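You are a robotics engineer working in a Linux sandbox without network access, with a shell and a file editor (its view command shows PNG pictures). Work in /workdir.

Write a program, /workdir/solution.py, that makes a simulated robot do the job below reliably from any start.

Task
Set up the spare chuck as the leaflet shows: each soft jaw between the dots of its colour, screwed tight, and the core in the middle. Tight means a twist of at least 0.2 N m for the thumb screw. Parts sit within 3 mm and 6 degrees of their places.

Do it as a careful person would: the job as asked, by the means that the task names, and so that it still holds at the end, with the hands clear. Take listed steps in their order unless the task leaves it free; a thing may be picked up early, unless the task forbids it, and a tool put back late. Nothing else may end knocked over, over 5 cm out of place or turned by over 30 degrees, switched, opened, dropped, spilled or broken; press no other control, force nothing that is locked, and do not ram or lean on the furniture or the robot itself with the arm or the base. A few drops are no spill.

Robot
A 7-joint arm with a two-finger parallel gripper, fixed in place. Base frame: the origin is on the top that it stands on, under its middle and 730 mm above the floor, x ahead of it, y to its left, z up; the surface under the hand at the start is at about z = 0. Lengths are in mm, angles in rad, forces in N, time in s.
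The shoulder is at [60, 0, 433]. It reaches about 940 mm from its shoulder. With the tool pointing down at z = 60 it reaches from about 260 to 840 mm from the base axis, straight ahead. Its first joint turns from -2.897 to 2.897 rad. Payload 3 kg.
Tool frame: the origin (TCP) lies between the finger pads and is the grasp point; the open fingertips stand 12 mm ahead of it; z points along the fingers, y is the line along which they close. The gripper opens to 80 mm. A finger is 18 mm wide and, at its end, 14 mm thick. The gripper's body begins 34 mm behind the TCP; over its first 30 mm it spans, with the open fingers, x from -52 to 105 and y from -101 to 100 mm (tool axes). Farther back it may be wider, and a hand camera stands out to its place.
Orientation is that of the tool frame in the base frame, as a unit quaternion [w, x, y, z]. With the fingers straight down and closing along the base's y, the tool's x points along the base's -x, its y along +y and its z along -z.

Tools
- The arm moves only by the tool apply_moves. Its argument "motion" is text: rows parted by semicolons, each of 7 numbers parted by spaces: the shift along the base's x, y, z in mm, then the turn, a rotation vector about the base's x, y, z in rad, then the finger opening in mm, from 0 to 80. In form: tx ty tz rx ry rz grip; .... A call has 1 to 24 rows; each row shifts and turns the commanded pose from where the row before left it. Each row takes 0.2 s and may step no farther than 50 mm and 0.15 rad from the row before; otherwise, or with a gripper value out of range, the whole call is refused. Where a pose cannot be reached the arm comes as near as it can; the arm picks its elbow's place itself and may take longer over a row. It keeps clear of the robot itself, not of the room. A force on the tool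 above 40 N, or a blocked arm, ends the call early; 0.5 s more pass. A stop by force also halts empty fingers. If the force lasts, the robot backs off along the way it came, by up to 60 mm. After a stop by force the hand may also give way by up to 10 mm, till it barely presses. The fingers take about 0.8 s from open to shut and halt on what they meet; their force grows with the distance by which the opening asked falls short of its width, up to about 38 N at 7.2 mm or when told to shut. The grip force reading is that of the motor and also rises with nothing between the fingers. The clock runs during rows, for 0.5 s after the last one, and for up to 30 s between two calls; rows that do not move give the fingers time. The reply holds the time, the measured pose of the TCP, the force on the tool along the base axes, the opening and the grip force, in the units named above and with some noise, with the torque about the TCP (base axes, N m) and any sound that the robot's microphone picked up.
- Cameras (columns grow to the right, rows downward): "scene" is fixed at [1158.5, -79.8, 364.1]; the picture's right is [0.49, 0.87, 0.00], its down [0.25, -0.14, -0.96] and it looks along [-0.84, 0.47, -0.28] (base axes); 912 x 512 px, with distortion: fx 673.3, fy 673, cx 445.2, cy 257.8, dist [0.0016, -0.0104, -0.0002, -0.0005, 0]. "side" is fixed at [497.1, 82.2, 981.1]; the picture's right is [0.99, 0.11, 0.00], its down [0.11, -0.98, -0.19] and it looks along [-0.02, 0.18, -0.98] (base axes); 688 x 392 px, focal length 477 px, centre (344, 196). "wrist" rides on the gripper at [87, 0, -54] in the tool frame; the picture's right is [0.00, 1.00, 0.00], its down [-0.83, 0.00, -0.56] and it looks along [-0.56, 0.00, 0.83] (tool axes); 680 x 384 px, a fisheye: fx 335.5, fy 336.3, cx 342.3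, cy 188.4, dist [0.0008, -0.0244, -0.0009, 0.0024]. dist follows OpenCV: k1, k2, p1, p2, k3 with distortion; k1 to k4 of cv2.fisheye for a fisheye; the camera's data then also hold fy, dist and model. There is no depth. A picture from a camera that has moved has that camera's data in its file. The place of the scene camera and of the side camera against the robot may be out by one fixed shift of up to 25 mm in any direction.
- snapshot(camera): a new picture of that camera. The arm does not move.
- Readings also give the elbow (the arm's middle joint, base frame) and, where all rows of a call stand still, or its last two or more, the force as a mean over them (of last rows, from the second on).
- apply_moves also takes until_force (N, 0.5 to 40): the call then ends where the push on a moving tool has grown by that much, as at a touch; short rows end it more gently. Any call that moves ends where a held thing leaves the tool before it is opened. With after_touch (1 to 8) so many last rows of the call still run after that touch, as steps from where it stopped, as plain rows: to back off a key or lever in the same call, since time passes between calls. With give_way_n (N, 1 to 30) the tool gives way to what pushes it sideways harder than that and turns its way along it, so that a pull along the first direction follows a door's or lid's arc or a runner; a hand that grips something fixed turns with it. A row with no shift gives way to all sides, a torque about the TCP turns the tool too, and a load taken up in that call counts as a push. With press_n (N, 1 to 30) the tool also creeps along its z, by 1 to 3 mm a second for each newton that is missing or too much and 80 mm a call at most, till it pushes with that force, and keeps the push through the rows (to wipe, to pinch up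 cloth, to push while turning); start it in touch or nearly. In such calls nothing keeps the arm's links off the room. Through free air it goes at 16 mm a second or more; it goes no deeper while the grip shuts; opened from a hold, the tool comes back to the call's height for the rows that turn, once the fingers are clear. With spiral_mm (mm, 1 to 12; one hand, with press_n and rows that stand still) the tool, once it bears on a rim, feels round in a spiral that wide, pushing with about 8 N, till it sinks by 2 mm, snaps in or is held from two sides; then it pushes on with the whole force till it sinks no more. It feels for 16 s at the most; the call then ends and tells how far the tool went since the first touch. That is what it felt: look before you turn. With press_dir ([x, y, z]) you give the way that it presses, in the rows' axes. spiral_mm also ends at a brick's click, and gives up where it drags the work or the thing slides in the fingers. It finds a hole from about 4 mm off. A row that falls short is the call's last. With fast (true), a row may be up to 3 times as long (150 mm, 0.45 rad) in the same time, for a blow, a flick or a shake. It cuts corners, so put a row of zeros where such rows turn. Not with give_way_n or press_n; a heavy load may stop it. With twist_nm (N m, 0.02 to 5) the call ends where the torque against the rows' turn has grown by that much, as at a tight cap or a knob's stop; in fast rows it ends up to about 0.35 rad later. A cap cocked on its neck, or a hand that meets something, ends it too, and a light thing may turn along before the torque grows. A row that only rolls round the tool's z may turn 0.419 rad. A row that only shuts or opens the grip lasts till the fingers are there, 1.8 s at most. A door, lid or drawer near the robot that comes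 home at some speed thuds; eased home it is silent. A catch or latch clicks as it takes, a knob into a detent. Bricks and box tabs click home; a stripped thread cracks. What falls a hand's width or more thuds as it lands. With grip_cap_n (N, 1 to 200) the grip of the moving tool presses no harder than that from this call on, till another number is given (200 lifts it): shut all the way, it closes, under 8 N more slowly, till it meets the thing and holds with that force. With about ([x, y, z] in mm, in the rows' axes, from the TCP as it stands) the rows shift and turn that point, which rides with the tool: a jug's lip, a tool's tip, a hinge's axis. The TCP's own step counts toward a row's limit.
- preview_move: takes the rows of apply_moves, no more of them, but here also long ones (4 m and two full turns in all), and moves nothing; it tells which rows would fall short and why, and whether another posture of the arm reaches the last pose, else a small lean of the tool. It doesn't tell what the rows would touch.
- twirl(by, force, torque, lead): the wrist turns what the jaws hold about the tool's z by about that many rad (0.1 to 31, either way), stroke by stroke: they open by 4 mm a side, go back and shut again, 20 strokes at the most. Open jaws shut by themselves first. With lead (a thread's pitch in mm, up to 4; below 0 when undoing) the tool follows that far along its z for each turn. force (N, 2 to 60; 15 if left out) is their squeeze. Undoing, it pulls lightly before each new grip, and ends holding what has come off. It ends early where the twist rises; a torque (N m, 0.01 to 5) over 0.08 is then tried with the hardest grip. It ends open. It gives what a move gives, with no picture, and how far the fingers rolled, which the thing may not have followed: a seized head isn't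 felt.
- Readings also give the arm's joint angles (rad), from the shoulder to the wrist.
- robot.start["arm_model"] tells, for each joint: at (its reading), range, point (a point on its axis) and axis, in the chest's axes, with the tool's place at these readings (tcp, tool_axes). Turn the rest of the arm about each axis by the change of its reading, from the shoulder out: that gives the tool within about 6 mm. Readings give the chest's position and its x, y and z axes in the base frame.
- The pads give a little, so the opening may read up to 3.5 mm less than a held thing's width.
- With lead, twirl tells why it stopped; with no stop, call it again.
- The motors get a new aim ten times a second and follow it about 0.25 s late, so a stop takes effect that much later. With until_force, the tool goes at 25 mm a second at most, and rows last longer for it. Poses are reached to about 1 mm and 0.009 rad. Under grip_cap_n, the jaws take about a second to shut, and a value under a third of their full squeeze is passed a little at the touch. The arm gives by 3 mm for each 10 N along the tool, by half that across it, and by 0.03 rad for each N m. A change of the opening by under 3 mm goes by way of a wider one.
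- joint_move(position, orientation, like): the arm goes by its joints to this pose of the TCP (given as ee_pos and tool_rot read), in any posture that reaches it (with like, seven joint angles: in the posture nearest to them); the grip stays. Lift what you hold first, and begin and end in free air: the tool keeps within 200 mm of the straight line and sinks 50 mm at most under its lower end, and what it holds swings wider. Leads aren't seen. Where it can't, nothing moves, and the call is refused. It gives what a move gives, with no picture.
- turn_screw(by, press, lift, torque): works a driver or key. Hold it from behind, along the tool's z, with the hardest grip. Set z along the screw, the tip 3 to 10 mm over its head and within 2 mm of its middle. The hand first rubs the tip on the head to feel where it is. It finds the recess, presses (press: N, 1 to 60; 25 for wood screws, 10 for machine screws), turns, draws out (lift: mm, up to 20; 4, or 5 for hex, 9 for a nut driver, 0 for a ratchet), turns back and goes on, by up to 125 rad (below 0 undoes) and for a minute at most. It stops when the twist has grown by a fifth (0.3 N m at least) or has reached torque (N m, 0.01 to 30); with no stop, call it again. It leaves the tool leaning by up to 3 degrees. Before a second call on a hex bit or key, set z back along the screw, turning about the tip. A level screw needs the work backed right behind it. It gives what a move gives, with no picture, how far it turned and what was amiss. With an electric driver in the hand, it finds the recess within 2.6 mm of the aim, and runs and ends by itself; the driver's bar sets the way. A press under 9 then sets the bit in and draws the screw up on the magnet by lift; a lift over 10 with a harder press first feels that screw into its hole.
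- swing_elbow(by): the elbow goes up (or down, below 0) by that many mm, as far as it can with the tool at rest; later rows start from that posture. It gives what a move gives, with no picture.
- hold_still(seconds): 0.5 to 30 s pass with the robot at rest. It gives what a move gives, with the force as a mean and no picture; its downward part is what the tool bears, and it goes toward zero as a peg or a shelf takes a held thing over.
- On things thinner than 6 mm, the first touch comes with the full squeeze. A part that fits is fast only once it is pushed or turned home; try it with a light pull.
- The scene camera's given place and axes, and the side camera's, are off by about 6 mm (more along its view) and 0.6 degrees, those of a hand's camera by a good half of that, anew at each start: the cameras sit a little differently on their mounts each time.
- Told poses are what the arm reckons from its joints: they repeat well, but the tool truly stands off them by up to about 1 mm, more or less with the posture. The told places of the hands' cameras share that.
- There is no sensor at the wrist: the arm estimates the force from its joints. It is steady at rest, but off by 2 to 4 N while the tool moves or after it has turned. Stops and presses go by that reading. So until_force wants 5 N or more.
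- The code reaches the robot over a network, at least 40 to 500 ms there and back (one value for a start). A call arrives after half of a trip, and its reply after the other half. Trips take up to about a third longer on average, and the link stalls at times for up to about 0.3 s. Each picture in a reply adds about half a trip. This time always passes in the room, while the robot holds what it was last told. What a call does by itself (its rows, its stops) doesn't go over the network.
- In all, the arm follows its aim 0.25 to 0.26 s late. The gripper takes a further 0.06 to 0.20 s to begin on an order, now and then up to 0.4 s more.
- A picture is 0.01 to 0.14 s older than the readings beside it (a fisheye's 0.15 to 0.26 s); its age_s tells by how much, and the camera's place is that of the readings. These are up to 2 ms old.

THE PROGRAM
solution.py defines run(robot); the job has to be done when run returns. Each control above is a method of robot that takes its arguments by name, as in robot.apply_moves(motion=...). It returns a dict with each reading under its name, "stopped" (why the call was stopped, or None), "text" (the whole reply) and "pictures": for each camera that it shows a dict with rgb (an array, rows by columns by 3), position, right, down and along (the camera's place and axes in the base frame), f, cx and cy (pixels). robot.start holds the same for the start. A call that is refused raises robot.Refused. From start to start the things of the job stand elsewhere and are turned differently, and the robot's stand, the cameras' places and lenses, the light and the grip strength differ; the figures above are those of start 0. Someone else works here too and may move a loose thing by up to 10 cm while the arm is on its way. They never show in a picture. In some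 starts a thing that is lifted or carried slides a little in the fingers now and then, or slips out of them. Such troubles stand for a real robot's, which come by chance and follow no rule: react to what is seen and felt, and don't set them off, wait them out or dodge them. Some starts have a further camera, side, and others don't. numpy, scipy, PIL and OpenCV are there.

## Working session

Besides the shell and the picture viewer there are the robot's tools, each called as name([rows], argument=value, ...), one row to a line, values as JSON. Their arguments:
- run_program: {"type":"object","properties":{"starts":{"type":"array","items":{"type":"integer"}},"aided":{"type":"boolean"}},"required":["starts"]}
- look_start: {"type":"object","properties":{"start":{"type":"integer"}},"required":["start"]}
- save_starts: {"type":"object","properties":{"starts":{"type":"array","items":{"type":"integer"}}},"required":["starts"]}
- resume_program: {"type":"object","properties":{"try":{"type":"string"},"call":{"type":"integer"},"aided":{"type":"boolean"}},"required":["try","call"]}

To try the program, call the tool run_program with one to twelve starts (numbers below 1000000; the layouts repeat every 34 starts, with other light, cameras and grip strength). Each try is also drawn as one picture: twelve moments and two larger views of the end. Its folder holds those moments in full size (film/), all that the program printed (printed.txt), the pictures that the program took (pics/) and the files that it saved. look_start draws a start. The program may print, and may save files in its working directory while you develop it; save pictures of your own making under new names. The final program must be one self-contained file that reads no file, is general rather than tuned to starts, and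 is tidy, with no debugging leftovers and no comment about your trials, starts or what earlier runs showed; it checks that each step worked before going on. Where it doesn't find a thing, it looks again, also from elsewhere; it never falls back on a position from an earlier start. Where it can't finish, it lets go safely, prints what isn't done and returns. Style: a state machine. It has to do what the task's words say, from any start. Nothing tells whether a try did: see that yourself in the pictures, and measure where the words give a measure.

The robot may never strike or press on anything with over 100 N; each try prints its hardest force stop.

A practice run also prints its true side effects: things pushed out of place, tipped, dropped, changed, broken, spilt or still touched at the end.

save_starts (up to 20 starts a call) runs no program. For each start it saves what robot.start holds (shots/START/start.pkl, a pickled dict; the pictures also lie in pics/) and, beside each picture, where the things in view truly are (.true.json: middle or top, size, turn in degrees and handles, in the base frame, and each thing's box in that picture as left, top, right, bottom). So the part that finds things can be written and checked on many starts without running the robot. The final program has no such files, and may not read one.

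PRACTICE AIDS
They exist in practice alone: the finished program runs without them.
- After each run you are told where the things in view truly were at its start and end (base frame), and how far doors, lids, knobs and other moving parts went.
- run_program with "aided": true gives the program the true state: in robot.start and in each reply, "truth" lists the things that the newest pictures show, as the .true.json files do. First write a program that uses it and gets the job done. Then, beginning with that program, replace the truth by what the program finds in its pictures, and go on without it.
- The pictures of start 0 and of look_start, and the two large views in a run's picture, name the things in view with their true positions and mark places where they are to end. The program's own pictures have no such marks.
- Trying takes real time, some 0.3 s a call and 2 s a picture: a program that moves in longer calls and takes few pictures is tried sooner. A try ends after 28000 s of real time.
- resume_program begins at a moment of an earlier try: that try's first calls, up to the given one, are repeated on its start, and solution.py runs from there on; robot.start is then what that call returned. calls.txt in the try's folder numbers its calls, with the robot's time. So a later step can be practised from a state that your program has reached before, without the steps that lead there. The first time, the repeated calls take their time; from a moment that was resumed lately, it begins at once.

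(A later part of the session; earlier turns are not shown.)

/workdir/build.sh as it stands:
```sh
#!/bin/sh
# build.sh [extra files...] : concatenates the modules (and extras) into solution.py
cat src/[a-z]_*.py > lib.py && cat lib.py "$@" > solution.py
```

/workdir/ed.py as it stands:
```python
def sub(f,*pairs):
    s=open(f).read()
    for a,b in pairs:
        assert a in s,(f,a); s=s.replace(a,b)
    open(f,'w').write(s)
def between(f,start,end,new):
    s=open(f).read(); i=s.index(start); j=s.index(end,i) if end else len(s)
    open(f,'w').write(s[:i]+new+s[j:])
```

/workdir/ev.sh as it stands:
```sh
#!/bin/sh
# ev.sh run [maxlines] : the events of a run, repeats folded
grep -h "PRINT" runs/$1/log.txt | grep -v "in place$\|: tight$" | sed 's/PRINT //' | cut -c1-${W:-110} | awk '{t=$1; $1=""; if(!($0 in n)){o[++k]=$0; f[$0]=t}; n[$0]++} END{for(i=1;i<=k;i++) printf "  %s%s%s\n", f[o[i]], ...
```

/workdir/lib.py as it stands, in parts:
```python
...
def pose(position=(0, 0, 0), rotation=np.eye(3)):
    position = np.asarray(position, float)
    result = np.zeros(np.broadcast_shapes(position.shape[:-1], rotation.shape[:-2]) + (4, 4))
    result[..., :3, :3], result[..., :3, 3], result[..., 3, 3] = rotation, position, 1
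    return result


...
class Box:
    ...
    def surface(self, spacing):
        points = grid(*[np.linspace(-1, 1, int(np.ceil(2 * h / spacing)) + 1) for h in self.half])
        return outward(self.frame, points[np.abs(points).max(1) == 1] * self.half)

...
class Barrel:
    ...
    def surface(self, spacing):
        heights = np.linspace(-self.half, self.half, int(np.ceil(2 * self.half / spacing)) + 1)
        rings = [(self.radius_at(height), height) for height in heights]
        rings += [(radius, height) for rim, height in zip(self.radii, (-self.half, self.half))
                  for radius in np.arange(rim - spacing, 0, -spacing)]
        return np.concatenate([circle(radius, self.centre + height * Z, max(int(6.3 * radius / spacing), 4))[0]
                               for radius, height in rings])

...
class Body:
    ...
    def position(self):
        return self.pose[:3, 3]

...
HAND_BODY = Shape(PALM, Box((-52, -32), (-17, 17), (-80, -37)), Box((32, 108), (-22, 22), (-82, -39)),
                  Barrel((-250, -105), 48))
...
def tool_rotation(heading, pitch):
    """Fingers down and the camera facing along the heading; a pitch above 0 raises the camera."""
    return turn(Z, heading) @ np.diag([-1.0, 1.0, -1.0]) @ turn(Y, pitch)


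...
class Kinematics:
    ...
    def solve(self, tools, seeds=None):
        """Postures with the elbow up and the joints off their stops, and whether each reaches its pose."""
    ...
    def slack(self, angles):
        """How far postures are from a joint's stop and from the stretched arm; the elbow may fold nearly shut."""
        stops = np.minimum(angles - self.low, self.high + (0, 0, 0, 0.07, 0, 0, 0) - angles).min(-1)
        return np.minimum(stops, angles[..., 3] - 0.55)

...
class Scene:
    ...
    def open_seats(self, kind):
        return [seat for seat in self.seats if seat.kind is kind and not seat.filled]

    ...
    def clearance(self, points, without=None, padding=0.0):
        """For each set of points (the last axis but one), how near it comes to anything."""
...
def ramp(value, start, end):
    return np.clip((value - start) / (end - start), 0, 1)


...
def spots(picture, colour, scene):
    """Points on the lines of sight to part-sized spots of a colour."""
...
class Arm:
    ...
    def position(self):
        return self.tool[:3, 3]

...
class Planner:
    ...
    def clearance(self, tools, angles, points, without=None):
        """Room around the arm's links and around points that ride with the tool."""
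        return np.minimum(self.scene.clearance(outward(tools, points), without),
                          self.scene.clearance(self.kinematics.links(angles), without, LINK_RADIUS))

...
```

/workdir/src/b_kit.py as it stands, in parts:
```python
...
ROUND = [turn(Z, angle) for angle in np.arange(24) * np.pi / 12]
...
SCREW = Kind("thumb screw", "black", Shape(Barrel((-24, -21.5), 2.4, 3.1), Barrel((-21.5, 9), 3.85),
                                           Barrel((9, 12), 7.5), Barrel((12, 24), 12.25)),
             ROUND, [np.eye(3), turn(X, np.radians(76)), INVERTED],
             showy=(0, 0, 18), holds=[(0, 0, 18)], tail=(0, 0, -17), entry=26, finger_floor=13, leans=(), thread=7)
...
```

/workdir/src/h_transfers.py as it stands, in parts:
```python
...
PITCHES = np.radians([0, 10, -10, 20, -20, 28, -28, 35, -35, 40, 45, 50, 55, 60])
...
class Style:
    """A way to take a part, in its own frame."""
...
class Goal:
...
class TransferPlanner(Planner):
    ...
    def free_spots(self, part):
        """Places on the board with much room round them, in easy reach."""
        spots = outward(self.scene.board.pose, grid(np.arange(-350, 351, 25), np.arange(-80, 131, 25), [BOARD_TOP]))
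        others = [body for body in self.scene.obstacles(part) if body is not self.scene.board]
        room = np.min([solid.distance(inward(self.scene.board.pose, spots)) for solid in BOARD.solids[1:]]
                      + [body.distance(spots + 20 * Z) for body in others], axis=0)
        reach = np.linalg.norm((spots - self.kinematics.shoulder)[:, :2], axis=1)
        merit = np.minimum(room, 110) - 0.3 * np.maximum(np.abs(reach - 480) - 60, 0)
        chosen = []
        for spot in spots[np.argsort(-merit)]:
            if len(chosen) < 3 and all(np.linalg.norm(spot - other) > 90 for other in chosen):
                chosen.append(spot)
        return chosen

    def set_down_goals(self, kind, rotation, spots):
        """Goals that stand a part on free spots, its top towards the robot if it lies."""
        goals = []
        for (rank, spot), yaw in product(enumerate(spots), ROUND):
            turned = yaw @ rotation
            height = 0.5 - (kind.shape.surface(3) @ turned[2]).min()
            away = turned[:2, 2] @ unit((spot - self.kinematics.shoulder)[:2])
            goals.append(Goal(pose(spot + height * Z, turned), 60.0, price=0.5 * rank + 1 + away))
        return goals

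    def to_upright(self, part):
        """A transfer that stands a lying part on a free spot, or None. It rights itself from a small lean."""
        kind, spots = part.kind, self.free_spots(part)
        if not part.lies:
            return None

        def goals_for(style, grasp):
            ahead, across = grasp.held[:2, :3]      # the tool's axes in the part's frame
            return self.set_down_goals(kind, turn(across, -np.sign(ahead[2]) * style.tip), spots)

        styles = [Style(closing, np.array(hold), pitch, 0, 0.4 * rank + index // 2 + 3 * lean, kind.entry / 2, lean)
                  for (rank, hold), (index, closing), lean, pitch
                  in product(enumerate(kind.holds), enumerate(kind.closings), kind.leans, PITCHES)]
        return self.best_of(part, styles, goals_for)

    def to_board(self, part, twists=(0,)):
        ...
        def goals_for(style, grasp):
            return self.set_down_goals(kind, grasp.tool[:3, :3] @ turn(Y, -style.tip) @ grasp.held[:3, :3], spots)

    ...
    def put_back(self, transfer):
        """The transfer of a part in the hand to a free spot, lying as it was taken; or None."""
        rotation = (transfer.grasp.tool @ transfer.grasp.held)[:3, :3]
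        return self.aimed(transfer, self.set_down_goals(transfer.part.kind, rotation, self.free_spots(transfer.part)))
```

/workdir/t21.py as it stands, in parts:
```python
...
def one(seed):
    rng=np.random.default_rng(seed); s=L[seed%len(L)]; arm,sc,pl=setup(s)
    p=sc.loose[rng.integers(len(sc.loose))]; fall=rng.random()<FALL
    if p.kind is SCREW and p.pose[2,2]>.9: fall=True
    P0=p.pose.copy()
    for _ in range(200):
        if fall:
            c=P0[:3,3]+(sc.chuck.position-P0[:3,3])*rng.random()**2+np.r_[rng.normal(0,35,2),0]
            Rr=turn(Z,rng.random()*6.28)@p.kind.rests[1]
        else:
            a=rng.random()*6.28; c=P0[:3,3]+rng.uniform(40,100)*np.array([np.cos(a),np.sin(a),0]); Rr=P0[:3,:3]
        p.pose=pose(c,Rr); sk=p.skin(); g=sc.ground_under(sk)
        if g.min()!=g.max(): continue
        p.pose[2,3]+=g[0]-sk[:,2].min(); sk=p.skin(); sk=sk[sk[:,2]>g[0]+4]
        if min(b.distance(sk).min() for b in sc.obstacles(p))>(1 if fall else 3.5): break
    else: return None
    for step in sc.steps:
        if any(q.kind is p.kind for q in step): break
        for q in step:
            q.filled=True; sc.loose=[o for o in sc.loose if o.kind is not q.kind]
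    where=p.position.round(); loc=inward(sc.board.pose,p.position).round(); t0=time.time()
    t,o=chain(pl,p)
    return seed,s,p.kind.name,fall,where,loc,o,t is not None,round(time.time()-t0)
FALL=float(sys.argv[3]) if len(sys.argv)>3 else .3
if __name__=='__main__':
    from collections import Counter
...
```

```bash
cd /workdir; cat > e1.py <<'E'
from ed import *
f='src/h_transfers.py'
sub(f,('len(chosen) < 3 and all(np.linalg.norm(spot - other) > 90','len(chosen) < 5 and all(np.linalg.norm(spot - other) > 70'))
between(f,'    def set_down_goals(','    def to_upright','''    def set_down_goals(self, part, rotation, spots):
        """Goals that put a part on free spots. One that lies there should be easy to take from its top."""
        height = 0.5 - (part.shape.surface(3) @ rotation[2]).min()
        poses = pose(np.repeat(spots, len(ROUND), 0) + height * Z, np.tile(ROUND @ rotation, (len(spots), 1, 1)))
        prices = np.repeat(np.arange(len(spots)) * 0.3, len(ROUND))
        if abs(rotation[2, 2]) < 0.5:
            tools = pose(poses[:, :3, 3] + 30 * Z, tool_rotation(np.arctan2(poses[:, 1, 2], poses[:, 0, 2]), 0.8))
            angles, reached = self.kinematics.solve(tools)
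            room = self.clearance(tools, angles, HAND_BODY.surface(24) - 20 * Z, part)
            prices += 3 * (~reached + ramp(self.kinematics.slack(angles), 0.45, 0.2) + ramp(room, 35, 15))
        return [Goal(frame, 60.0, price=price) for frame, price in zip(poses, prices)]

''')
sub(f,('self.set_down_goals(kind, turn','self.set_down_goals(part, turn'),('self.set_down_goals(kind, grasp','self.set_down_goals(part, grasp'),
('self.set_down_goals(transfer.part.kind, rotation','self.set_down_goals(transfer.part, rotation'),
('''        styles = [Style(closing, np.array(hold), pitch, 0, 0.4 * rank + index // 2 + 3 * lean, kind.entry / 2, lean)
                  for (rank, hold), (index, closing), lean, pitch
                  in product(enumerate(kind.holds), enumerate(kind.closings), kind.leans, PITCHES)]''',
'''        styles = [Style(closing, np.array(hold), pitch, 0, 0.4 * rank + 3 * lean, share * kind.entry, lean)
                  for (rank, hold), closing, lean, share, pitch
                  in product(enumerate(kind.holds), kind.closings, kind.leans, (0, 0.5), PITCHES)]'''))
E
python3 e1.py; ./build.sh; export OMP_NUM_THREADS=1 OPENBLAS_NUM_THREADS=1; timeout 570 python3 t21.py 0 200 | cut -c1-400
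```

```text
200 Counter({(False, '', True): 92, (True, '', True): 27, (True, 'BOARD', True): 20, (True, 'TWIST', True): 15, (True, '', False): 14, (True, 'BOARD UP', True): 12, (False, '', False): 6, (True, 'NEIGH', False): 5, (True, 'UP', True): 5, (False, 'TWIST', True): 2, (True, 'NEIGH NEIGH', False): 1, (True, 'BOARD BOARD BOARD UP', True): 1})
cpu max 57
1 1 tenon block False [355. 833.  19.] [-403.   65.   19.] [] False 3
2 3 thumb screw True [660. 276.  17.] [190. -14.  17.] ['NEIGH'] False 6
7 9 thumb screw True [817. 233.  17.] [347. -57.  17.] [] False 3
10 12 thumb screw True [639. 236.  17.] [119.  -4.  17.] [] False 3
22 26 thumb screw True [617. 301.  17.] [147.  11.  17.] [] False 3
41 14 core False [803. 434.  34.] [333. 144.  34.] [] False 2
53 28 thumb screw True [288. 280.  17.] [150.  -2.  17.] [] False 3
60 3 tenon block True [155. 124.   6.] [-315. -166.    6.] [] False 4
80 26 thumb screw True [663. 209.  17.] [193. -81.  17.] ['NEIGH'] False 6
85 31 core False [904. 210.  34.] [334.  20.  34.] [] False 2
86 33 thumb screw True [856. 207.  17.] [286.  17.  17.] ['NEIGH', 'NEIGH'] False 10
89 3 thumb screw True [590. 304.  17.] [120.  14.  17.] ['NEIGH'] False 6
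93 8 thumb screw True [801. 294.  17.] [331.   4.  17.] [] False 2
96 11 thumb screw True [571. 248.  17.] [101. -42.  17.] ['NEIGH'] False 6
97 12 tenon block False [139. 186.  19.] [-381.  -54.   19.] [] False 3
100 15 thumb screw True [590. 240.  17.] [120. -50.  17.] [] False 3
122 8 thumb screw True [559. 251.  17.] [ 89. -39.  17.] [] False 3
132 19 thumb screw True [346.   6.  17.] [ 81. -50.  17.] [] False 3
134 22 thumb screw True [674.  42.  17.] [104. -48.  17.] [] False 3
146 1 thumb screw True [224. 355.  17.] [ 75. -66.  17.] [] False 3
151 8 thumb screw True [599. 212.  17.] [129. -78.  17.] [] False 3
153 10 core False [810. 429.  34.] [340. 139.  34.] [] False 2
156 13 thumb screw True [794. 224.  17.] [324. -66.  17.] [] False 3
173 33 thumb screw True [691. 183.  17.] [121.  -7.  17.] ['NEIGH'] False 21
197 27 thumb screw True [570. 285.  17.] [100.  -5.  17.] [] False 4
198 28 yellow soft jaw False [422. 810.  20.] [-380.  132.   20.] [] False 29
```

```bash
cd /workdir; cat > e1.py <<'E'
from ed import *
f='src/h_transfers.py'
sub(f,('''        kind, spots = part.kind, self.free_spots(part)

        def goals_for(style, grasp):
            return self.set_down_goals(part, grasp''','''        kind, spots = part.kind, self.free_spots(part)
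        if kind is SCREW and part.pose[2, 2] > 0.5:     # it would not stand there
            return None

        def goals_for(style, grasp):
            return self.set_down_goals(part, grasp'''))
sub('t21.py',('''    where=p.position.round()''','''    for o in [o for o in sc.loose if o.kind is p.kind and o is not p]:
        sc.loose.remove(o); ss=sc.open_seats(p.kind); ss[rng.integers(len(ss))].filled=True
    where=p.position.round()'''),('p=sc.loose[rng.integers(len(sc.loose))];','c=[p for p in sc.loose if ONLY in p.kind.name]\n    if not c: return None\n    p=c[rng.integers(len(c))];'),
("if __name__","ONLY=sys.argv[4] if len(sys.argv)>4 else ''\nif __name__"))
E
python3 e1.py; ./build.sh; export OMP_NUM_THREADS=1 OPENBLAS_NUM_THREADS=1; timeout 280 python3 t21.py 0 50 1 screw| cut -c1-400;  timeout 290 python3 t21.py 0 70 1 tenon| cut -c1-400
```

```text
50 Counter({(True, 'TWIST', True): 17, (True, '', False): 14, (True, '', True): 10, (True, 'BOARD', True): 7, (True, 'NEIGH', False): 2})
cpu max 8
2 3 thumb screw True [713. 276.  17.] [243. -14.  17.] [] False 3
3 4 thumb screw True [558. 260.  17.] [ 88. -30.  17.] [] False 3
7 9 thumb screw True [817. 233.  17.] [347. -57.  17.] [] False 3
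11 13 thumb screw True [561. 254.  17.] [ 91. -36.  17.] [] False 3
12 14 thumb screw True [727. 291.  17.] [257.   1.  17.] [] False 3
13 15 thumb screw True [575. 322.  17.] [105.  32.  17.] [] False 3
14 16 thumb screw True [559. 309.  17.] [89. 19. 17.] [] False 3
17 21 thumb screw True [173. 182.  17.] [ 248. -117.   17.] [] False 3
20 24 thumb screw True [ 169. -189.   17.] [344. -37.  17.] [] False 3
23 27 thumb screw True [592. 246.  17.] [122. -44.  17.] [] False 3
25 29 thumb screw True [743. 293.  17.] [273.   3.  17.] ['NEIGH'] False 6
26 30 thumb screw True [305. 128.  17.] [252.  15.  17.] ['NEIGH'] False 6
31 3 thumb screw True [565. 295.  17.] [95.  5. 17.] [] False 3
36 9 thumb screw True [691. 214.  17.] [221. -76.  17.] [] False 3
38 11 thumb screw True [557. 280.  17.] [ 87. -10.  17.] [] False 3
49 24 thumb screw True [322. -11.  17.] [110. -55.  17.] [] False 3
70 Counter({(True, 'BOARD', True): 22, (True, '', True): 13, (True, 'BOARD UP', True): 13, (True, 'UP', True): 7, (True, '', False): 7, (True, 'TWIST', True): 4, (True, 'TWIST UP', True): 3, (True, 'NEIGH BOARD UP', True): 1})
cpu max 13
10 12 tenon block True [453. 185.  14.] [-67. -55.  14.] [] False 4
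22 26 tenon block True [164. 193.  14.] [-306.  -97.   14.] [] False 5
32 4 tenon block True [152. 213.  14.] [-318.  -77.   14.] [] False 4
33 5 tenon block True [387. 312.  14.] [-83.  22.  14.] [] False 5
43 16 tenon block True [159. 195.  14.] [-311.  -95.   14.] [] False 4
48 23 tenon block True [259. 327.  14.] [103. -31.  14.] [] False 5
60 3 tenon block True [155. 124.   6.] [-315. -166.    6.] [] False 4
```

```bash
cd /workdir; ./build.sh dev.py; python3 -c "import solution"
```

```text
(no output)
```

run_program(starts=[0,7,9,15,19,24,13,2,3,5,20,26], aided=true)

```text
start 0: the program ran to its end; ended at 1015 s after 427 calls; force stops 0; side effects: none; picture: runs/019_start0/film.png
truly, at the start (base frame, mm): depth stop middle [714.0, 424.0, 28.0], turned 119.0 degrees; tenon block middle [434.0, 145.0, 11.0], turned -151.0 degrees; red soft jaw middle [222.0, 347.0, 20.0], turned -126.0 degrees; tenon block middle [105.0, 332.0, 19.0], turned -16.0 degrees; yellow soft jaw middle [170.0, 348.0, 20.0], turned 90.0 degrees; tenon block middle [294.0, 138.0, 6.0], turned -10.0 degrees; blue soft jaw middle [343.0, 366.0, 20.0], turned 67.0 degrees; round mould core middle [740.0, 370.0, 35.0], turned 0.0 degrees; thumb screw middle [640.0, 250.0, 33.0], turned 0.0 degrees; thumb screw middle [705.0, 250.0, 33.0], turned 0.0 degrees; thumb screw middle [770.0, 250.0, 33.0], turned 0.0 degrees; spare chuck middle [470.0, 290.0, 35.0], turned 0.0 degrees; chuck kit board middle [470.0, 320.0, 21.0], turned 0.0 degrees
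truly, at the end (base frame, mm): depth stop middle [470.0, 290.0, 52.0], turned -153.0 degrees; tenon block middle [438.0, 271.0, 63.0], turned -61.0 degrees; red soft jaw middle [470.0, 339.0, 74.0], turned 90.0 degrees; tenon block middle [470.0, 327.0, 63.0], turned 0.0 degrees; yellow soft jaw middle [428.0, 265.0, 74.0], turned -151.0 degrees; blue soft jaw middle [512.0, 265.0, 74.0], turned -30.0 degrees; round mould core middle [470.0, 290.0, 98.0], turned -102.0 degrees; thumb screw middle [417.0, 259.0, 77.0], turned 8.0 degrees; thumb screw middle [523.0, 259.0, 77.0], turned -63.0 degrees; thumb screw middle [470.0, 350.0, 77.0], turned -72.0 degrees; spare chuck middle [470.0, 289.0, 35.0], turned 0.0 degrees; chuck kit board middle [470.0, 320.0, 21.0], turned 0.0 degrees; chuck leaflet middle [455.0, 592.0, 133.0], turned 0.0 degrees
1015 The chuck is set up.

start 7: the program crashed; ended at 1176 s after 534 calls; force stops 0; side effects: none; picture: runs/019_start7/film.png
truly, at the start (base frame, mm): depth stop middle [599.0, 367.0, 28.0], turned 121.0 degrees; tenon block middle [365.0, 226.0, 19.0], turned 175.0 degrees; red soft jaw middle [234.0, 363.0, 20.0], turned 139.0 degrees; tenon block middle [405.0, 426.0, 19.0], turned 44.0 degrees; yellow soft jaw middle [102.0, 355.0, 20.0], turned -170.0 degrees; tenon block middle [89.0, 247.0, 19.0], turned 40.0 degrees; blue soft jaw middle [320.0, 355.0, 20.0], turned -29.0 degrees; round mould core middle [754.0, 383.0, 35.0], turned -23.0 degrees; thumb screw middle [640.0, 250.0, 33.0], turned 0.0 degrees; thumb screw middle [705.0, 250.0, 33.0], turned 0.0 degrees; thumb screw middle [770.0, 250.0, 33.0], turned 0.0 degrees; chuck leaflet middle [474.0, 595.0, 133.0],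 turned -1.0 degrees
truly, at the end (base frame, mm): depth stop middle [470.0, 289.0, 52.0], turned -165.0 degrees; tenon block middle [470.0, 326.0, 63.0], turned -90.0 degrees; red soft jaw middle [470.0, 339.0, 74.0], turned 90.0 degrees; tenon block middle [502.0, 271.0, 63.0], turned 60.0 degrees; yellow soft jaw middle [427.0, 264.0, 74.0], turned -151.0 degrees; tenon block middle [438.0, 271.0, 63.0], turned 30.0 degrees; blue soft jaw middle [513.0, 265.0, 74.0], turned -30.0 degrees; round mould core middle [470.0, 289.0, 98.0], turned 74.0 degrees; thumb screw middle [523.0, 259.0, 77.0], turned -65.0 degrees; thumb screw middle [417.0, 259.0, 77.0], turned 9.0 degrees; thumb screw middle [470.0, 350.0, 77.0], turned -42.0 degrees; spare chuck middle [470.0, 289.0, 35.0], turned 0.0 degrees; chuck kit board middle [470.0, 320.0, 21.0], turned 0.0 degrees; chuck leaflet middle [474.0, 595.0, 133.0], turned -1.0 degrees
Traceback (most recent call last):
  File "solution.py", line 1899, in run
    Job(robot).run()
    ~~~~~~~~~~~~~~^^
  File "solution.py", line 1424, in run
    state = getattr(self, state.name.lower())()
  File "solution.py", line 1936, in g
    r = f(self, *a, **k)
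  File "solution.py", line 1824, in check_seat
    if not self.examine(seat):
           ~~~~~~~~~~~~^^^^^^
  File "solution.py", line 1518, in examine
    self.see_chuck(pictures)
    ~~~~~~~~~~~~~~^^^^^^^^^^
  File "solution.py", line 1937, in g
    if after: after(self, r, before, *a)
              ~~~~~^^^^^^^^^^^^^^^^^^^^^
  File "solution.py", line 1945, in <lambda>
    _wrap('see_chuck', lambda j, r, b, *a: log('  chuck', j.scene.chuck.position, 'moved', j.scene.chuck.position - b[1].position, np.degrees(turn_between(b[1].pose, j.scene.chuck.pose))[2].round(2), 'met %.2f' % share_met(j.scene.chuck, j.views(a[0], j.scene.chuck))))
                                                                                                                                                                                                                     ~~~~~~~~~^^^^^^^^^^^^^^^^^^^^^^^^^^^^^^^^^^^^^^^^^^^^^
  File "solution.py", line 714, in share_met
    met = np.concatenate([(match.weights > 0.15) & (np.abs(match.misses(body.pose)) < 1) for match in matches])
ValueError: need at least one array to concatenate

start 9: the program ran to its end; ended at 418 s after 224 calls; force stops 0; side effects: none; picture: runs/019_start9/film.png
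truly, at the start (base frame, mm): depth stop middle [560.0, 446.0, 28.0], turned -178.0 degrees; tenon block middle [230.0, 139.0, 6.0], turned 139.0 degrees; red soft jaw middle [235.0, 348.0, 20.0], turned 90.0 degrees; tenon block middle [303.0, 444.0, 19.0], turned -64.0 degrees; yellow soft jaw middle [76.0, 360.0, 20.0], turned -91.0 degrees; tenon block middle [273.0, 263.0, 19.0], turned 115.0 degrees; blue soft jaw middle [318.0, 336.0, 20.0], turned -39.0 degrees; round mould core middle [740.0, 370.0, 35.0], turned 0.0 degrees; thumb screw middle [640.0, 250.0, 33.0], turned 0.0 degrees; thumb screw middle [705.0, 250.0, 33.0], turned 0.0 degrees; thumb screw middle [770.0, 250.0, 33.0], turned 0.0 degrees; spare chuck middle [470.0, 290.0, 35.0], turned 0.0 degrees; chuck kit board middle [470.0, 320.0, 21.0], turned 0.0 degrees
truly, at the end (base frame, mm): depth stop middle [470.0, 289.0, 52.0], turned 178.0 degrees; tenon block middle [230.0, 139.0, 6.0], turned 139.0 degrees; red soft jaw middle [235.0, 348.0, 20.0], turned 90.0 degrees; tenon block middle [502.0, 271.0, 63.0], turned -30.0 degrees; yellow soft jaw middle [76.0, 360.0, 20.0], turned -91.0 degrees; tenon block middle [470.0, 327.0, 63.0], turned 0.0 degrees; blue soft jaw middle [318.0, 336.0, 20.0], turned -39.0 degrees; round mould core middle [740.0, 370.0, 35.0], turned 0.0 degrees; thumb screw middle [640.0, 250.0, 33.0], turned 0.0 degrees; thumb screw middle [705.0, 250.0, 33.0], turned 0.0 degrees; thumb screw middle [770.0, 250.0, 33.0], turned 0.0 degrees; spare chuck middle [470.0, 290.0, 35.0], turned 0.0 degrees; chuck kit board middle [470.0, 320.0, 21.0], turned 0.0 degrees
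417 Not done: tenon block at yellow, red soft jaw, yellow soft jaw, blue soft jaw, thumb screw at red, thumb screw at yellow, thumb sc

start 15: the program ran to its end; ended at 1623 s after 843 calls; force stops 0; side effects: none; picture: runs/019_start15/film.png
truly, at the start (base frame, mm): depth stop middle [590.0, 412.0, 28.0], turned -44.0 degrees; tenon block middle [74.0, 222.0, 19.0], turned 41.0 degrees; red soft jaw middle [233.0, 361.0, 20.0], turned 128.0 degrees; tenon block middle [320.0, 137.0, 6.0], turned -91.0 degrees; yellow soft jaw middle [75.0, 339.0, 20.0], turned 47.0 degrees; tenon block middle [413.0, 440.0, 19.0], turned 97.0 degrees; blue soft jaw middle [300.0, 348.0, 20.0], turned 90.0 degrees; round mould core middle [740.0, 370.0, 35.0], turned 0.0 degrees; thumb screw middle [640.0, 250.0, 33.0], turned 0.0 degrees; thumb screw middle [705.0, 250.0, 33.0], turned 0.0 degrees; thumb screw middle [770.0, 250.0, 33.0], turned 0.0 degrees; spare chuck middle [470.0, 290.0, 35.0], turned 0.0 degrees; chuck kit board middle [470.0, 320.0, 21.0], turned 0.0 degrees; chuck leaflet middle [490.0, 603.0, 133.0], turned 0.0 degrees
truly, at the end (base frame, mm): depth stop middle [470.0, 290.0, 52.0], turned -65.0 degrees; tenon block middle [122.0, 190.0, 19.0], turned 29.0 degrees; red soft jaw middle [233.0, 361.0, 20.0], turned 128.0 degrees; tenon block middle [502.0, 271.0, 63.0], turned -30.0 degrees; yellow soft jaw middle [75.0, 339.0, 20.0], turned 46.0 degrees; tenon block middle [438.0, 272.0, 63.0], turned -150.0 degrees; blue soft jaw middle [300.0, 348.0, 20.0], turned 90.0 degrees; round mould core middle [740.0, 370.0, 35.0], turned 0.0 degrees; thumb screw middle [640.0, 250.0, 33.0], turned 0.0 degrees; thumb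 screw middle [705.0, 250.0, 33.0], turned 0.0 degrees; thumb screw middle [770.0, 250.0, 33.0], turned 0.0 degrees; spare chuck middle [470.0, 290.0, 35.0], turned 0.0 degrees; chuck kit board middle [470.0, 320.0, 21.0], turned 0.0 degrees
1622 Not done: tenon block at red, red soft jaw, yellow soft jaw, blue soft jaw, thumb screw at red, thumb screw at yellow, thumb screw

start 19: the program ran to its end; ended at 1250 s after 468 calls; force stops 0; side effects: none; picture: runs/019_start19/film.png
truly, at the start (base frame, mm): depth stop middle [336.0, -131.0, 28.0], turned -52.0 degrees; tenon block middle [449.0, 186.0, 19.0], turned -79.0 degrees; red soft jaw middle [633.0, 144.0, 20.0], turned -57.0 degrees; tenon block middle [492.0, -86.0, 19.0], turned -67.0 degrees; yellow soft jaw middle [748.0, 251.0, 20.0], turned 175.0 degrees; tenon block middle [578.0, -13.0, 19.0], turned -74.0 degrees; blue soft jaw middle [582.0, 103.0, 20.0], turned 118.0 degrees; round mould core middle [304.0, -219.0, 35.0], turned -135.0 degrees; thumb screw middle [290.0, -64.0, 33.0], turned -135.0 degrees; thumb screw middle [244.0, -110.0, 33.0], turned -135.0 degrees; thumb screw middle [198.0, -156.0, 33.0], turned -135.0 degrees; spare chuck middle [438.0, 28.0, 35.0], turned -135.0 degrees; chuck kit board middle [460.0, 7.0, 21.0], turned -135.0 degrees
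truly, at the end (base frame, mm): depth stop middle [437.0, 28.0, 52.0], turned -68.0 degrees; tenon block middle [464.0, 1.0, 63.0], turned -46.0 degrees; red soft jaw middle [472.0, -7.0, 74.0], turned -46.0 degrees; tenon block middle [448.0, 64.0, 63.0], turned -106.0 degrees; yellow soft jaw middle [451.0, 75.0, 74.0], turned 74.0 degrees; tenon block middle [402.0, 19.0, 63.0], turned -166.0 degrees; blue soft jaw middle [390.0, 15.0, 74.0], turned -166.0 degrees; round mould core middle [438.0, 28.0, 98.0], turned -150.0 degrees; thumb screw middle [454.0, 87.0, 77.0], turned 103.0 degrees; thumb screw middle [480.0, -16.0, 77.0], turned 85.0 degrees; thumb screw middle [379.0, 13.0, 77.0], turned 136.0 degrees; spare chuck middle [438.0, 28.0, 35.0], turned -136.0 degrees; chuck kit board middle [460.0, 7.0, 21.0], turned -135.0 degrees; chuck leaflet middle [652.0, -186.0, 133.0], turned -135.0 degrees
1250 The chuck is set up.

start 24: the program ran to its end; ended at 1085 s after 437 calls; force stops 0; side effects: none; picture: runs/019_start24/film.png
truly, at the start (base frame, mm): depth stop middle [240.0, -243.0, 28.0], turned 141.0 degrees; tenon block middle [678.0, 283.0, 19.0], turned -93.0 degrees; red soft jaw middle [646.0, 153.0, 20.0], turned -45.0 degrees; tenon block middle [718.0, 117.0, 19.0], turned -175.0 degrees; yellow soft jaw middle [754.0, 263.0, 20.0], turned 161.0 degrees; tenon block middle [478.0, 276.0, 11.0], turned 168.0 degrees; blue soft jaw middle [597.0, 84.0, 20.0], turned -59.0 degrees; round mould core middle [304.0, -219.0, 35.0], turned -135.0 degrees; thumb screw middle [290.0, -64.0, 33.0], turned -135.0 degrees; thumb screw middle [244.0, -110.0, 33.0], turned -135.0 degrees; thumb screw middle [198.0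, -156.0, 33.0], turned -135.0 degrees; chuck leaflet middle [671.0, -175.0, 133.0], turned -135.0 degrees; lens cloth middle [128.0, -428.0, 20.0], its own corners [[212.0, -470.0, 1.0], [120.0, -445.0, 1.0], [23.0, -340.0, 1.0], [145.0, -395.0, 31.0]], 16% lying open; chuck kit board middle [460.0, 7.0, 21.0], turned -135.0 degrees; spare chuck middle [438.0, 28.0, 35.0], turned -135.0 degrees
truly, at the end (base frame, mm): depth stop middle [438.0, 28.0, 52.0], turned 155.0 degrees; tenon block middle [464.0, 2.0, 63.0], turned 45.0 degrees; red soft jaw middle [473.0, -7.0, 74.0], turned -45.0 degrees; tenon block middle [448.0, 63.0, 63.0], turned 165.0 degrees; yellow soft jaw middle [451.0, 75.0, 74.0], turned 75.0 degrees; tenon block middle [402.0, 18.0, 63.0], turned 15.0 degrees; blue soft jaw middle [391.0, 15.0, 74.0], turned -166.0 degrees; round mould core middle [438.0, 28.0, 98.0], turned -26.0 degrees; thumb screw middle [454.0, 87.0, 77.0], turned 100.0 degrees; thumb screw middle [481.0, -15.0, 77.0], turned 85.0 degrees; thumb screw middle [379.0, 12.0, 77.0], turned 143.0 degrees; spare chuck middle [438.0, 28.0, 35.0], turned -135.0 degrees; chuck kit board middle [460.0, 7.0, 21.0], turned -135.0 degrees; chuck leaflet middle [671.0, -175.0, 133.0], turned -135.0 degrees
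1085 The chuck is set up.

start 13: the program ran to its end; ended at 1204 s after 455 calls; force stops 0; side effects: none; picture: runs/019_start13/film.png
truly, at the start (base frame, mm): depth stop middle [687.0, 464.0, 28.0], turned -121.0 degrees; tenon block middle [311.0, 141.0, 11.0], turned 92.0 degrees; red soft jaw middle [235.0, 348.0, 20.0], turned 90.0 degrees; tenon block middle [90.0, 256.0, 19.0], turned 69.0 degrees; yellow soft jaw middle [133.0, 330.0, 20.0], turned 58.0 degrees; tenon block middle [199.0, 216.0, 19.0], turned -152.0 degrees; blue soft jaw middle [300.0, 348.0, 20.0], turned 90.0 degrees; round mould core middle [740.0, 370.0, 35.0], turned 0.0 degrees; thumb screw middle [640.0, 250.0, 33.0], turned 0.0 degrees; thumb screw middle [705.0, 250.0, 33.0], turned 0.0 degrees; thumb screw middle [850.0, 226.0, 32.0], turned 89.0 degrees; spare chuck middle [470.0, 290.0, 35.0], turned 0.0 degrees; chuck kit board middle [470.0, 320.0, 21.0], turned 0.0 degrees
truly, at the end (base frame, mm): depth stop middle [470.0, 290.0, 52.0], turned -46.0 degrees; tenon block middle [438.0, 271.0, 63.0], turned -150.0 degrees; red soft jaw middle [470.0, 338.0, 74.0], turned 90.0 degrees; tenon block middle [470.0, 326.0, 63.0], turned 90.0 degrees; yellow soft jaw middle [427.0, 265.0, 74.0], turned -150.0 degrees; tenon block middle [502.0, 271.0, 63.0], turned 150.0 degrees; blue soft jaw middle [512.0, 264.0, 74.0], turned -30.0 degrees; round mould core middle [469.0, 289.0, 98.0], turned 135.0 degrees; thumb screw middle [470.0, 350.0, 77.0], turned -49.0 degrees; thumb screw middle [523.0, 259.0, 77.0], turned -65.0 degrees; thumb screw middle [417.0, 259.0, 77.0], turned -107.0 degrees; spare chuck middle [470.0, 289.0, 35.0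], turned 0.0 degrees; chuck kit board middle [470.0, 320.0, 21.0], turned 0.0 degrees; chuck leaflet middle [401.0, 594.0, 133.0], turned 0.0 degrees
1203 The chuck is set up.

start 2: the program ran to its end; ended at 1489 s after 585 calls; force stops 0; side effects: none; picture: runs/019_start2/film.png
truly, at the start (base frame, mm): depth stop middle [274.0, -458.0, 28.0], turned -27.0 degrees; tenon block middle [729.0, -373.0, 19.0], turned 179.0 degrees; red soft jaw middle [615.0, -348.0, 20.0], turned -90.0 degrees; tenon block middle [666.0, -296.0, 19.0], turned -49.0 degrees; yellow soft jaw middle [680.0, -348.0, 20.0], turned -90.0 degrees; tenon block middle [714.0, -340.0, 19.0], turned 162.0 degrees; blue soft jaw middle [536.0, -333.0, 20.0], turned -57.0 degrees; round mould core middle [110.0, -370.0, 35.0], turned 180.0 degrees; thumb screw middle [210.0, -250.0, 33.0], turned -180.0 degrees; thumb screw middle [159.0, -267.0, 33.0], turned 81.0 degrees; thumb screw middle [80.0, -250.0, 33.0], turned -180.0 degrees
truly, at the end (base frame, mm): depth stop middle [379.0, -290.0, 52.0], turned -23.0 degrees; tenon block middle [379.0, -327.0, 63.0], turned 180.0 degrees; red soft jaw middle [379.0, -339.0, 74.0], turned -91.0 degrees; tenon block middle [348.0, -271.0, 63.0], turned -28.0 degrees; yellow soft jaw middle [422.0, -265.0, 74.0], turned 30.0 degrees; tenon block middle [412.0, -272.0, 63.0], turned -150.0 degrees; blue soft jaw middle [337.0, -265.0, 74.0], turned 153.0 degrees; round mould core middle [380.0, -290.0, 98.0], turned -90.0 degrees; thumb screw middle [432.0, -260.0, 77.0], turned -37.0 degrees; thumb screw middle [327.0, -259.0, 77.0], turned -105.0 degrees; thumb screw middle [379.0, -351.0, 77.0], turned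 -159.0 degrees; spare chuck middle [379.0, -290.0, 35.0], turned 180.0 degrees; chuck kit board middle [380.0, -320.0, 21.0], turned -180.0 degrees; chuck leaflet middle [380.0, -593.0, 133.0], turned 180.0 degrees
1489 The chuck is set up.

start 3: the program ran to its end; ended at 1045 s after 442 calls; force stops 0; side effects: none; picture: runs/019_start3/film.png
truly, at the start (base frame, mm): depth stop middle [602.0, 196.0, 28.0], turned -56.0 degrees; tenon block middle [198.0, 168.0, 19.0], turned -110.0 degrees; red soft jaw middle [235.0, 348.0, 20.0], turned 90.0 degrees; tenon block middle [241.0, 411.0, 19.0], turned 54.0 degrees; yellow soft jaw middle [125.0, 330.0, 20.0], turned -89.0 degrees; tenon block middle [345.0, 332.0, 19.0], turned 41.0 degrees; blue soft jaw middle [300.0, 348.0, 20.0], turned 90.0 degrees; round mould core middle [729.0, 359.0, 35.0], turned -125.0 degrees; thumb screw middle [640.0, 250.0, 33.0], turned 0.0 degrees; thumb screw middle [705.0, 250.0, 33.0], turned 0.0 degrees; thumb screw middle [770.0, 250.0, 33.0], turned 0.0 degrees; spare chuck middle [470.0, 290.0, 35.0], turned 0.0 degrees; chuck kit board middle [470.0, 320.0, 21.0], turned 0.0 degrees
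truly, at the end (base frame, mm): depth stop middle [470.0, 289.0, 52.0], turned -28.0 degrees; tenon block middle [502.0, 270.0, 63.0], turned 150.0 degrees; red soft jaw middle [470.0, 339.0, 74.0], turned 91.0 degrees; tenon block middle [438.0, 271.0, 63.0], turned 30.0 degrees; yellow soft jaw middle [427.0, 264.0, 74.0], turned -150.0 degrees; tenon block middle [470.0, 326.0, 63.0], turned 180.0 degrees; blue soft jaw middle [513.0, 265.0, 74.0], turned -30.0 degrees; round mould core middle [471.0, 290.0, 98.0], turned -125.0 degrees; thumb screw middle [417.0, 259.0, 77.0], turned 3.0 degrees; thumb screw middle [523.0, 259.0, 77.0], turned -63.0 degrees; thumb screw middle [470.0, 350.0, 77.0], turned -56.0 degrees; spare chuck middle [470.0, 289.0, 35.0], turned 0.0 degrees; chuck kit board middle [470.0, 320.0, 21.0], turned 0.0 degrees; chuck leaflet middle [470.0, 593.0, 133.0], turned 0.0 degrees
1045 The chuck is set up.

start 5: the program ran to its end; ended at 1143 s after 441 calls; force stops 0; side effects: none; picture: runs/019_start5/film.png
truly, at the start (base frame, mm): depth stop middle [337.0, 234.0, 28.0], turned -145.0 degrees; tenon block middle [364.0, 187.0, 19.0], turned -18.0 degrees; red soft jaw middle [255.0, 367.0, 20.0], turned -87.0 degrees; tenon block middle [359.0, 344.0, 19.0], turned 52.0 degrees; yellow soft jaw middle [102.0, 358.0, 20.0], turned 38.0 degrees; tenon block middle [225.0, 192.0, 19.0], turned -130.0 degrees; blue soft jaw middle [300.0, 348.0, 20.0], turned 90.0 degrees; round mould core middle [740.0, 370.0, 35.0], turned 0.0 degrees; thumb screw middle [640.0, 250.0, 33.0], turned 0.0 degrees; thumb screw middle [705.0, 250.0, 33.0], turned 0.0 degrees; thumb screw middle [770.0, 250.0, 33.0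], turned 0.0 degrees; spare chuck middle [470.0, 290.0, 35.0], turned 0.0 degrees; chuck kit board middle [470.0, 320.0, 21.0], turned 0.0 degrees
truly, at the end (base frame, mm): depth stop middle [469.0, 289.0, 52.0], turned -173.0 degrees; tenon block middle [502.0, 271.0, 63.0], turned -120.0 degrees; red soft jaw middle [470.0, 338.0, 74.0], turned 90.0 degrees; tenon block middle [437.0, 271.0, 63.0], turned -60.0 degrees; yellow soft jaw middle [427.0, 265.0, 74.0], turned -150.0 degrees; tenon block middle [470.0, 326.0, 63.0], turned -90.0 degrees; blue soft jaw middle [512.0, 265.0, 74.0], turned -31.0 degrees; round mould core middle [470.0, 290.0, 98.0], turned -87.0 degrees; thumb screw middle [470.0, 350.0, 77.0], turned -48.0 degrees; thumb screw middle [522.0, 259.0, 77.0], turned -62.0 degrees; thumb screw middle [417.0, 259.0, 77.0], turned 1.0 degrees; spare chuck middle [470.0, 289.0, 35.0], turned 0.0 degrees; chuck kit board middle [470.0, 320.0, 21.0], turned 0.0 degrees; chuck leaflet middle [470.0, 601.0, 133.0], turned 0.0 degrees
1143 The chuck is set up.

start 20: the program ran to its end; ended at 1271 s after 491 calls; force stops 0; side effects: none; picture: runs/019_start20/film.png
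truly, at the start (base frame, mm): depth stop middle [691.0, 14.0, 12.0], turned 180.0 degrees; tenon block middle [543.0, 361.0, 19.0], turned -89.0 degrees; red soft jaw middle [335.0, 248.0, 20.0], turned 90.0 degrees; tenon block middle [217.0, 86.0, 19.0], turned 156.0 degrees; yellow soft jaw middle [259.0, 265.0, 20.0], turned 170.0 degrees; tenon block middle [419.0, 40.0, 6.0], turned -178.0 degrees; blue soft jaw middle [416.0, 250.0, 20.0], turned 75.0 degrees; round mould core middle [827.0, 272.0, 35.0], turned 72.0 degrees; thumb screw middle [740.0, 150.0, 33.0], turned 0.0 degrees; thumb screw middle [805.0, 150.0, 33.0], turned 0.0 degrees; thumb screw middle [857.0, 167.0, 33.0], turned -67.0 degrees
truly, at the end (base frame, mm): depth stop middle [570.0, 189.0, 52.0], turned -18.0 degrees; tenon block middle [570.0, 226.0, 63.0], turned -90.0 degrees; red soft jaw middle [570.0, 238.0, 74.0], turned 90.0 degrees; tenon block middle [537.0, 171.0, 63.0], turned -148.0 degrees; yellow soft jaw middle [527.0, 165.0, 74.0], turned -150.0 degrees; tenon block middle [602.0, 171.0, 63.0], turned 60.0 degrees; blue soft jaw middle [612.0, 165.0, 74.0], turned -30.0 degrees; round mould core middle [570.0, 190.0, 98.0], turned -32.0 degrees; thumb screw middle [622.0, 159.0, 77.0], turned -68.0 degrees; thumb screw middle [569.0, 251.0, 77.0], turned -57.0 degrees; thumb screw middle [517.0, 159.0, 77.0], turned 53.0 degrees; spare chuck middle [569.0, 190.0, 35.0], turned 0.0 degrees; chuck kit board middle [570.0, 220.0, 21.0], turned 0.0 degrees; chuck leaflet middle [570.0, 493.0, 133.0], turned 0.0 degrees
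1270 The chuck is set up.

start 26: the program ran to its end; ended at 1214 s after 511 calls; force stops 0; side effects: none; picture: runs/019_start26/film.png
truly, at the start (base frame, mm): depth stop middle [774.0, 455.0, 28.0], turned -59.0 degrees; tenon block middle [574.0, 181.0, 19.0], turned 48.0 degrees; red soft jaw middle [241.0, 359.0, 20.0], turned 91.0 degrees; tenon block middle [400.0, 150.0, 11.0], turned -3.0 degrees; yellow soft jaw middle [170.0, 348.0, 20.0], turned 90.0 degrees; tenon block middle [184.0, 141.0, 11.0], turned 54.0 degrees; blue soft jaw middle [300.0, 348.0, 20.0], turned 90.0 degrees; round mould core middle [732.0, 389.0, 35.0], turned 134.0 degrees; thumb screw middle [640.0, 250.0, 33.0], turned 0.0 degrees; thumb screw middle [705.0, 250.0, 33.0], turned 0.0 degrees; thumb screw middle [764.0, 267.0, 33.0], turned -27.0 degrees; spare chuck middle [470.0, 290.0, 35.0], turned 0.0 degrees; chuck kit board middle [470.0, 320.0, 21.0], turned 0.0 degrees
truly, at the end (base frame, mm): depth stop middle [470.0, 290.0, 52.0], turned 179.0 degrees; tenon block middle [471.0, 326.0, 63.0], turned 0.0 degrees; red soft jaw middle [471.0, 339.0, 74.0], turned 90.0 degrees; tenon block middle [502.0, 271.0, 63.0], turned 60.0 degrees; yellow soft jaw middle [428.0, 265.0, 74.0], turned -150.0 degrees; tenon block middle [439.0, 271.0, 63.0], turned 120.0 degrees; blue soft jaw middle [513.0, 265.0, 74.0], turned -30.0 degrees; round mould core middle [470.0, 290.0, 98.0], turned 33.0 degrees; thumb screw middle [523.0, 259.0, 77.0], turned -65.0 degrees; thumb screw middle [470.0, 351.0, 77.0], turned -47.0 degrees; thumb screw middle [417.0, 259.0, 77.0], turned 39.0 degrees; spare chuck middle [470.0, 290.0, 35.0],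 turned 0.0 degrees; chuck kit board middle [470.0, 320.0, 21.0], turned 0.0 degrees; chuck leaflet middle [470.0, 593.0, 133.0], turned 0.0 degrees
1213 The chuck is set up.
```

```bash
cd /workdir; for s in 0 7 9 15 19 24 13 2 3 5 20 26; do echo "== $s"; W=120 ./ev.sh 019_start$s 8; done
```

```text
== 0
  1015 The chuck is set up.
== 7
  90 pick: the fingers are 0 mm apart, not on the tenon block
  346 the blue soft jaw has slid in the fingers
  1080 insert: a move was stopped: the held thing left the tool; the commanded pose is now the measured one
== 9
  148 pick: the fingers are 0 mm apart, not on the tenon block
  227 choose: no way to take the tenon block as it was seen x10
  417 Not done: tenon block at yellow, red soft jaw, yellow soft jaw, blue soft jaw, thumb screw at red, thumb screw at ye
== 15
  191 pick: the hand met something on its way to the tenon block
  268 choose: no way to take the tenon block as it was seen x7
  323 approach: the tenon block is not seen where it was x12
  552 pick: the fingers are 0 mm apart, not on the tenon block
  588 approach: the blue soft jaw is not seen where it was
  1622 Not done: tenon block at red, red soft jaw, yellow soft jaw, blue soft jaw, thumb screw at red, thumb screw at yell
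== 19
  213 pick: the fingers are 0 mm apart, not on the red soft jaw
  1250 The chuck is set up.
== 24
  134 insert: a move was stopped: the held thing left the tool; the commanded pose is now the measured one
  1085 The chuck is set up.
== 13
  1203 The chuck is set up.
== 2
  292 pick: lifting was stopped: stopped in row 5: the held thing left the tool; the commanded pose is now the measured on
  342 pick: the fingers are 0 mm apart, not on the blue soft jaw
  1010 approach: the thumb screw is not seen where it was
  1102 the thumb screw has slid in the fingers
  1108 insert: the thumb screw at blue does not go in x6
  1489 The chuck is set up.
== 3
  161 approach: the tenon block is not seen where it was
  1045 The chuck is set up.
== 5
  266 pick: the fingers are 0 mm apart, not on the yellow soft jaw
  1143 The chuck is set up.
== 20
  939 approach: the thumb screw is not seen where it was
  1270 The chuck is set up.
== 26
  106 approach: the tenon block is not seen where it was
  403 the thumb screw has slid in the fingers
  410 insert: the thumb screw at blue does not go in x7
  1213 The chuck is set up.
```

```bash
cd /workdir; grep -h "plan \|note\|PRINT" runs/019_start9/log.txt | cut -c1-210 | head -24; echo; grep -h "plan \|PRINT" runs/019_start15/log.txt | cut -c1-150 | head -30; echo; tail -8 runs/019_start7/log.txt | cut -c1-200
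```

```text
59   note depth [561. 447.  28.] up1.0 q0.83
59   note tenon [231. 140.   6.] up0.0 q0.93; tenon [304. 445.  19.] up1.0 q0.90; tenon [274. 264.  19.] up1.0 q0.90
59   note red s [236. 349.  20.] up1.0 q0.95
59   note yello [ 77. 361.  20.] up1.0 q0.96
59   note blue  [319. 337.  20.] up1.0 q0.95
59   note thumb [771. 251.  33.] up1.0 q0.87; thumb [706. 250.  33.] up1.0 q0.82; thumb [641. 251.  33.] up1.0 q0.80
59   note core [741. 371.  34.] up1.0 q0.78
59   plan depth stop [560.86 446.73  28.  ] up 1.00 pitch 0 place 0 depth stop rise 4.0 open 36 $1.0 cpu 0.2
101 PRINT depth stop: in place
101   plan tenon block [303.71 444.65  18.7 ] up 1.00 pitch 0 place 0 tenon block at blue rise 0 open 22 $0.9 cpu 0.3
134 PRINT tenon block at blue: in place
134   plan tenon block [273.91 263.85  18.7 ] up 1.00 pitch 0 place 0 tenon block at yellow rise 0 open 22 $1.1 cpu 0.2
148 PRINT pick: the fingers are 0 mm apart, not on the tenon block
184   note blue  [319. 337.  20.] up1.0 q0.97; tenon [230. 140.   6.] up0.0 q0.97; tenon [210. 198.  19.] up1.0 q0.91
184   plan tenon block [209.65 198.23  18.7 ] up 1.00 pitch -10 place 10 tenon block at red rise 2.5 open 22 $2.4 cpu 2.1
227 PRINT tenon block at red: in place
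227 PRINT choose: no way to take the tenon block as it was seen
250   note tenon [231. 139.   6.] up0.0 q0.97
250 PRINT choose: no way to take the tenon block as it was seen
269   note red s [236. 349.  20.] up1.0 q0.97; tenon [230. 139.   6.] up0.0 q0.94
269 PRINT choose: no way to take the tenon block as it was seen
290   note tenon [231. 140.   6.] up0.0 q0.97
290 PRINT choose: no way to take the tenon block as it was seen
309   note red s [236. 349.  20.] up1.0 q0.97; tenon [231. 140.   6.] up0.0 q0.95

51   plan depth stop [589.97 412.37  28.  ] up 1.00 pitch 0 place 0 depth stop rise 4.0 open 36 $1.0 cpu 0.2
85 PRINT depth stop: in place
85   plan tenon block [320.68 137.67   5.75] up 0.00 pitch 40 place 50 tenon block at blue rise 5.0 open 22 $6.5 cpu 0.6
122 PRINT tenon block at blue: in place
122   plan tenon block [413.12 440.23  18.7 ] up 1.00 pitch 0 place 0 tenon block at yellow rise 0 open 22 $0.8 cpu 0.1
160 PRINT tenon block at yellow: in place
174   plan tenon block [ 74.91 222.16  18.7 ] up 1.00 pitch 55 place 55 None rise 0.0 open 27 $7.9 cpu 3.5
191 PRINT pick: the hand met something on its way to the tenon block
268 PRINT choose: no way to take the tenon block as it was seen
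312   plan tenon block [495.62 218.27  58.7 ] up 1.00 pitch 0 place 0 tenon block at red rise 0 open 22 $0.8 cpu 0.1
323 PRINT approach: the tenon block is not seen where it was
520 PRINT choose: no way to take the tenon block as it was seen
532   plan tenon block [326.36 -39.25  10.7 ] up 1.00 pitch 10 place 10 tenon block at red rise 2.5 open 22 $2.6 cpu 4.2
552 PRINT pick: the fingers are 0 mm apart, not on the tenon block
572   plan blue soft jaw [314.96 -63.58  26.7 ] up -0.00 pitch 28 place 28 None rise 0.0 open 36 $2.1 cpu 11.7
588 PRINT approach: the blue soft jaw is not seen where it was
588   plan tenon block [350.07 -78.52   5.75] up 0.00 pitch 0 place 0 None rise 0.0 open 32 $3.2 cpu 6.7
603 PRINT approach: the tenon block is not seen where it was
603 PRINT choose: no way to take the tenon block as it was seen
652   plan tenon block [343.46 406.31  18.7 ] up 1.00 pitch 0 place 0 tenon block at red rise 0 open 22 $1.4 cpu 0.8
664 PRINT approach: the tenon block is not seen where it was
664   plan tenon block [314.86 441.26  13.75] up 0.00 pitch -0 place 0 None rise 0.0 open 32 $2.3 cpu 3.0
673 PRINT approach: the tenon block is not seen where it was
789   plan tenon block [664.9  436.82  13.75] up 0.00 pitch 0 place 0 None rise 0.0 open 32 $2.2 cpu 3.1
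804 PRINT approach: the tenon block is not seen where it was
870   plan tenon block [471.35 158.47  18.7 ] up 1.00 pitch 0 place 0 tenon block at red rise 0 open 22 $1.3 cpu 1.0
882 PRINT approach: the tenon block is not seen where it was
882   plan tenon block [632.51 436.71  18.7 ] up 1.00 pitch -20 place 20 tenon block at red rise 2.5 open 22 $2.0 cpu 2.2
890 PRINT approach: the tenon block is not seen where it was
890   plan tenon block [646.7  463.25  13.75] up 0.00 pitch 28 place 28 None rise 0.0 open 32 $5.0 cpu 3.9

1166   in hand [2.96 0.   3.04] -> [ 3.21 -0.04  3.08] turn [-0.    0.21 -0.  ]
1169     apply_moves {'until_force': 10} [470.5 289.2 126.9] F [ 0.4 -2.2 -3.3] Tz 0.09 w 42.3   
1170     apply_moves  [470.1 289.  121.9] F [ 0.9 -1.2 -3.2] Tz 0.08 w 42.3   
1172     apply_moves {'until_force': 6} [470.2 288.8 102.8] F [ 0.3 -1.9 -2.1] Tz 0.03 w 42.3   
1174     apply_moves  [470.1 288.9 102.9] F [-2.4 -1.3 -1.6] Tz 0.17 w 51.3   
1175     apply_moves  [458.1 296.1 115.6] F [-1.6 -2.1 -2.5] Tz 0.13 w 51.3   
1176     apply_moves  [430.3 312.3 146.8] F [-1.7 -2.9 -2.8] Tz 0.06 w 51.3   
1176 STATE check_seat
```

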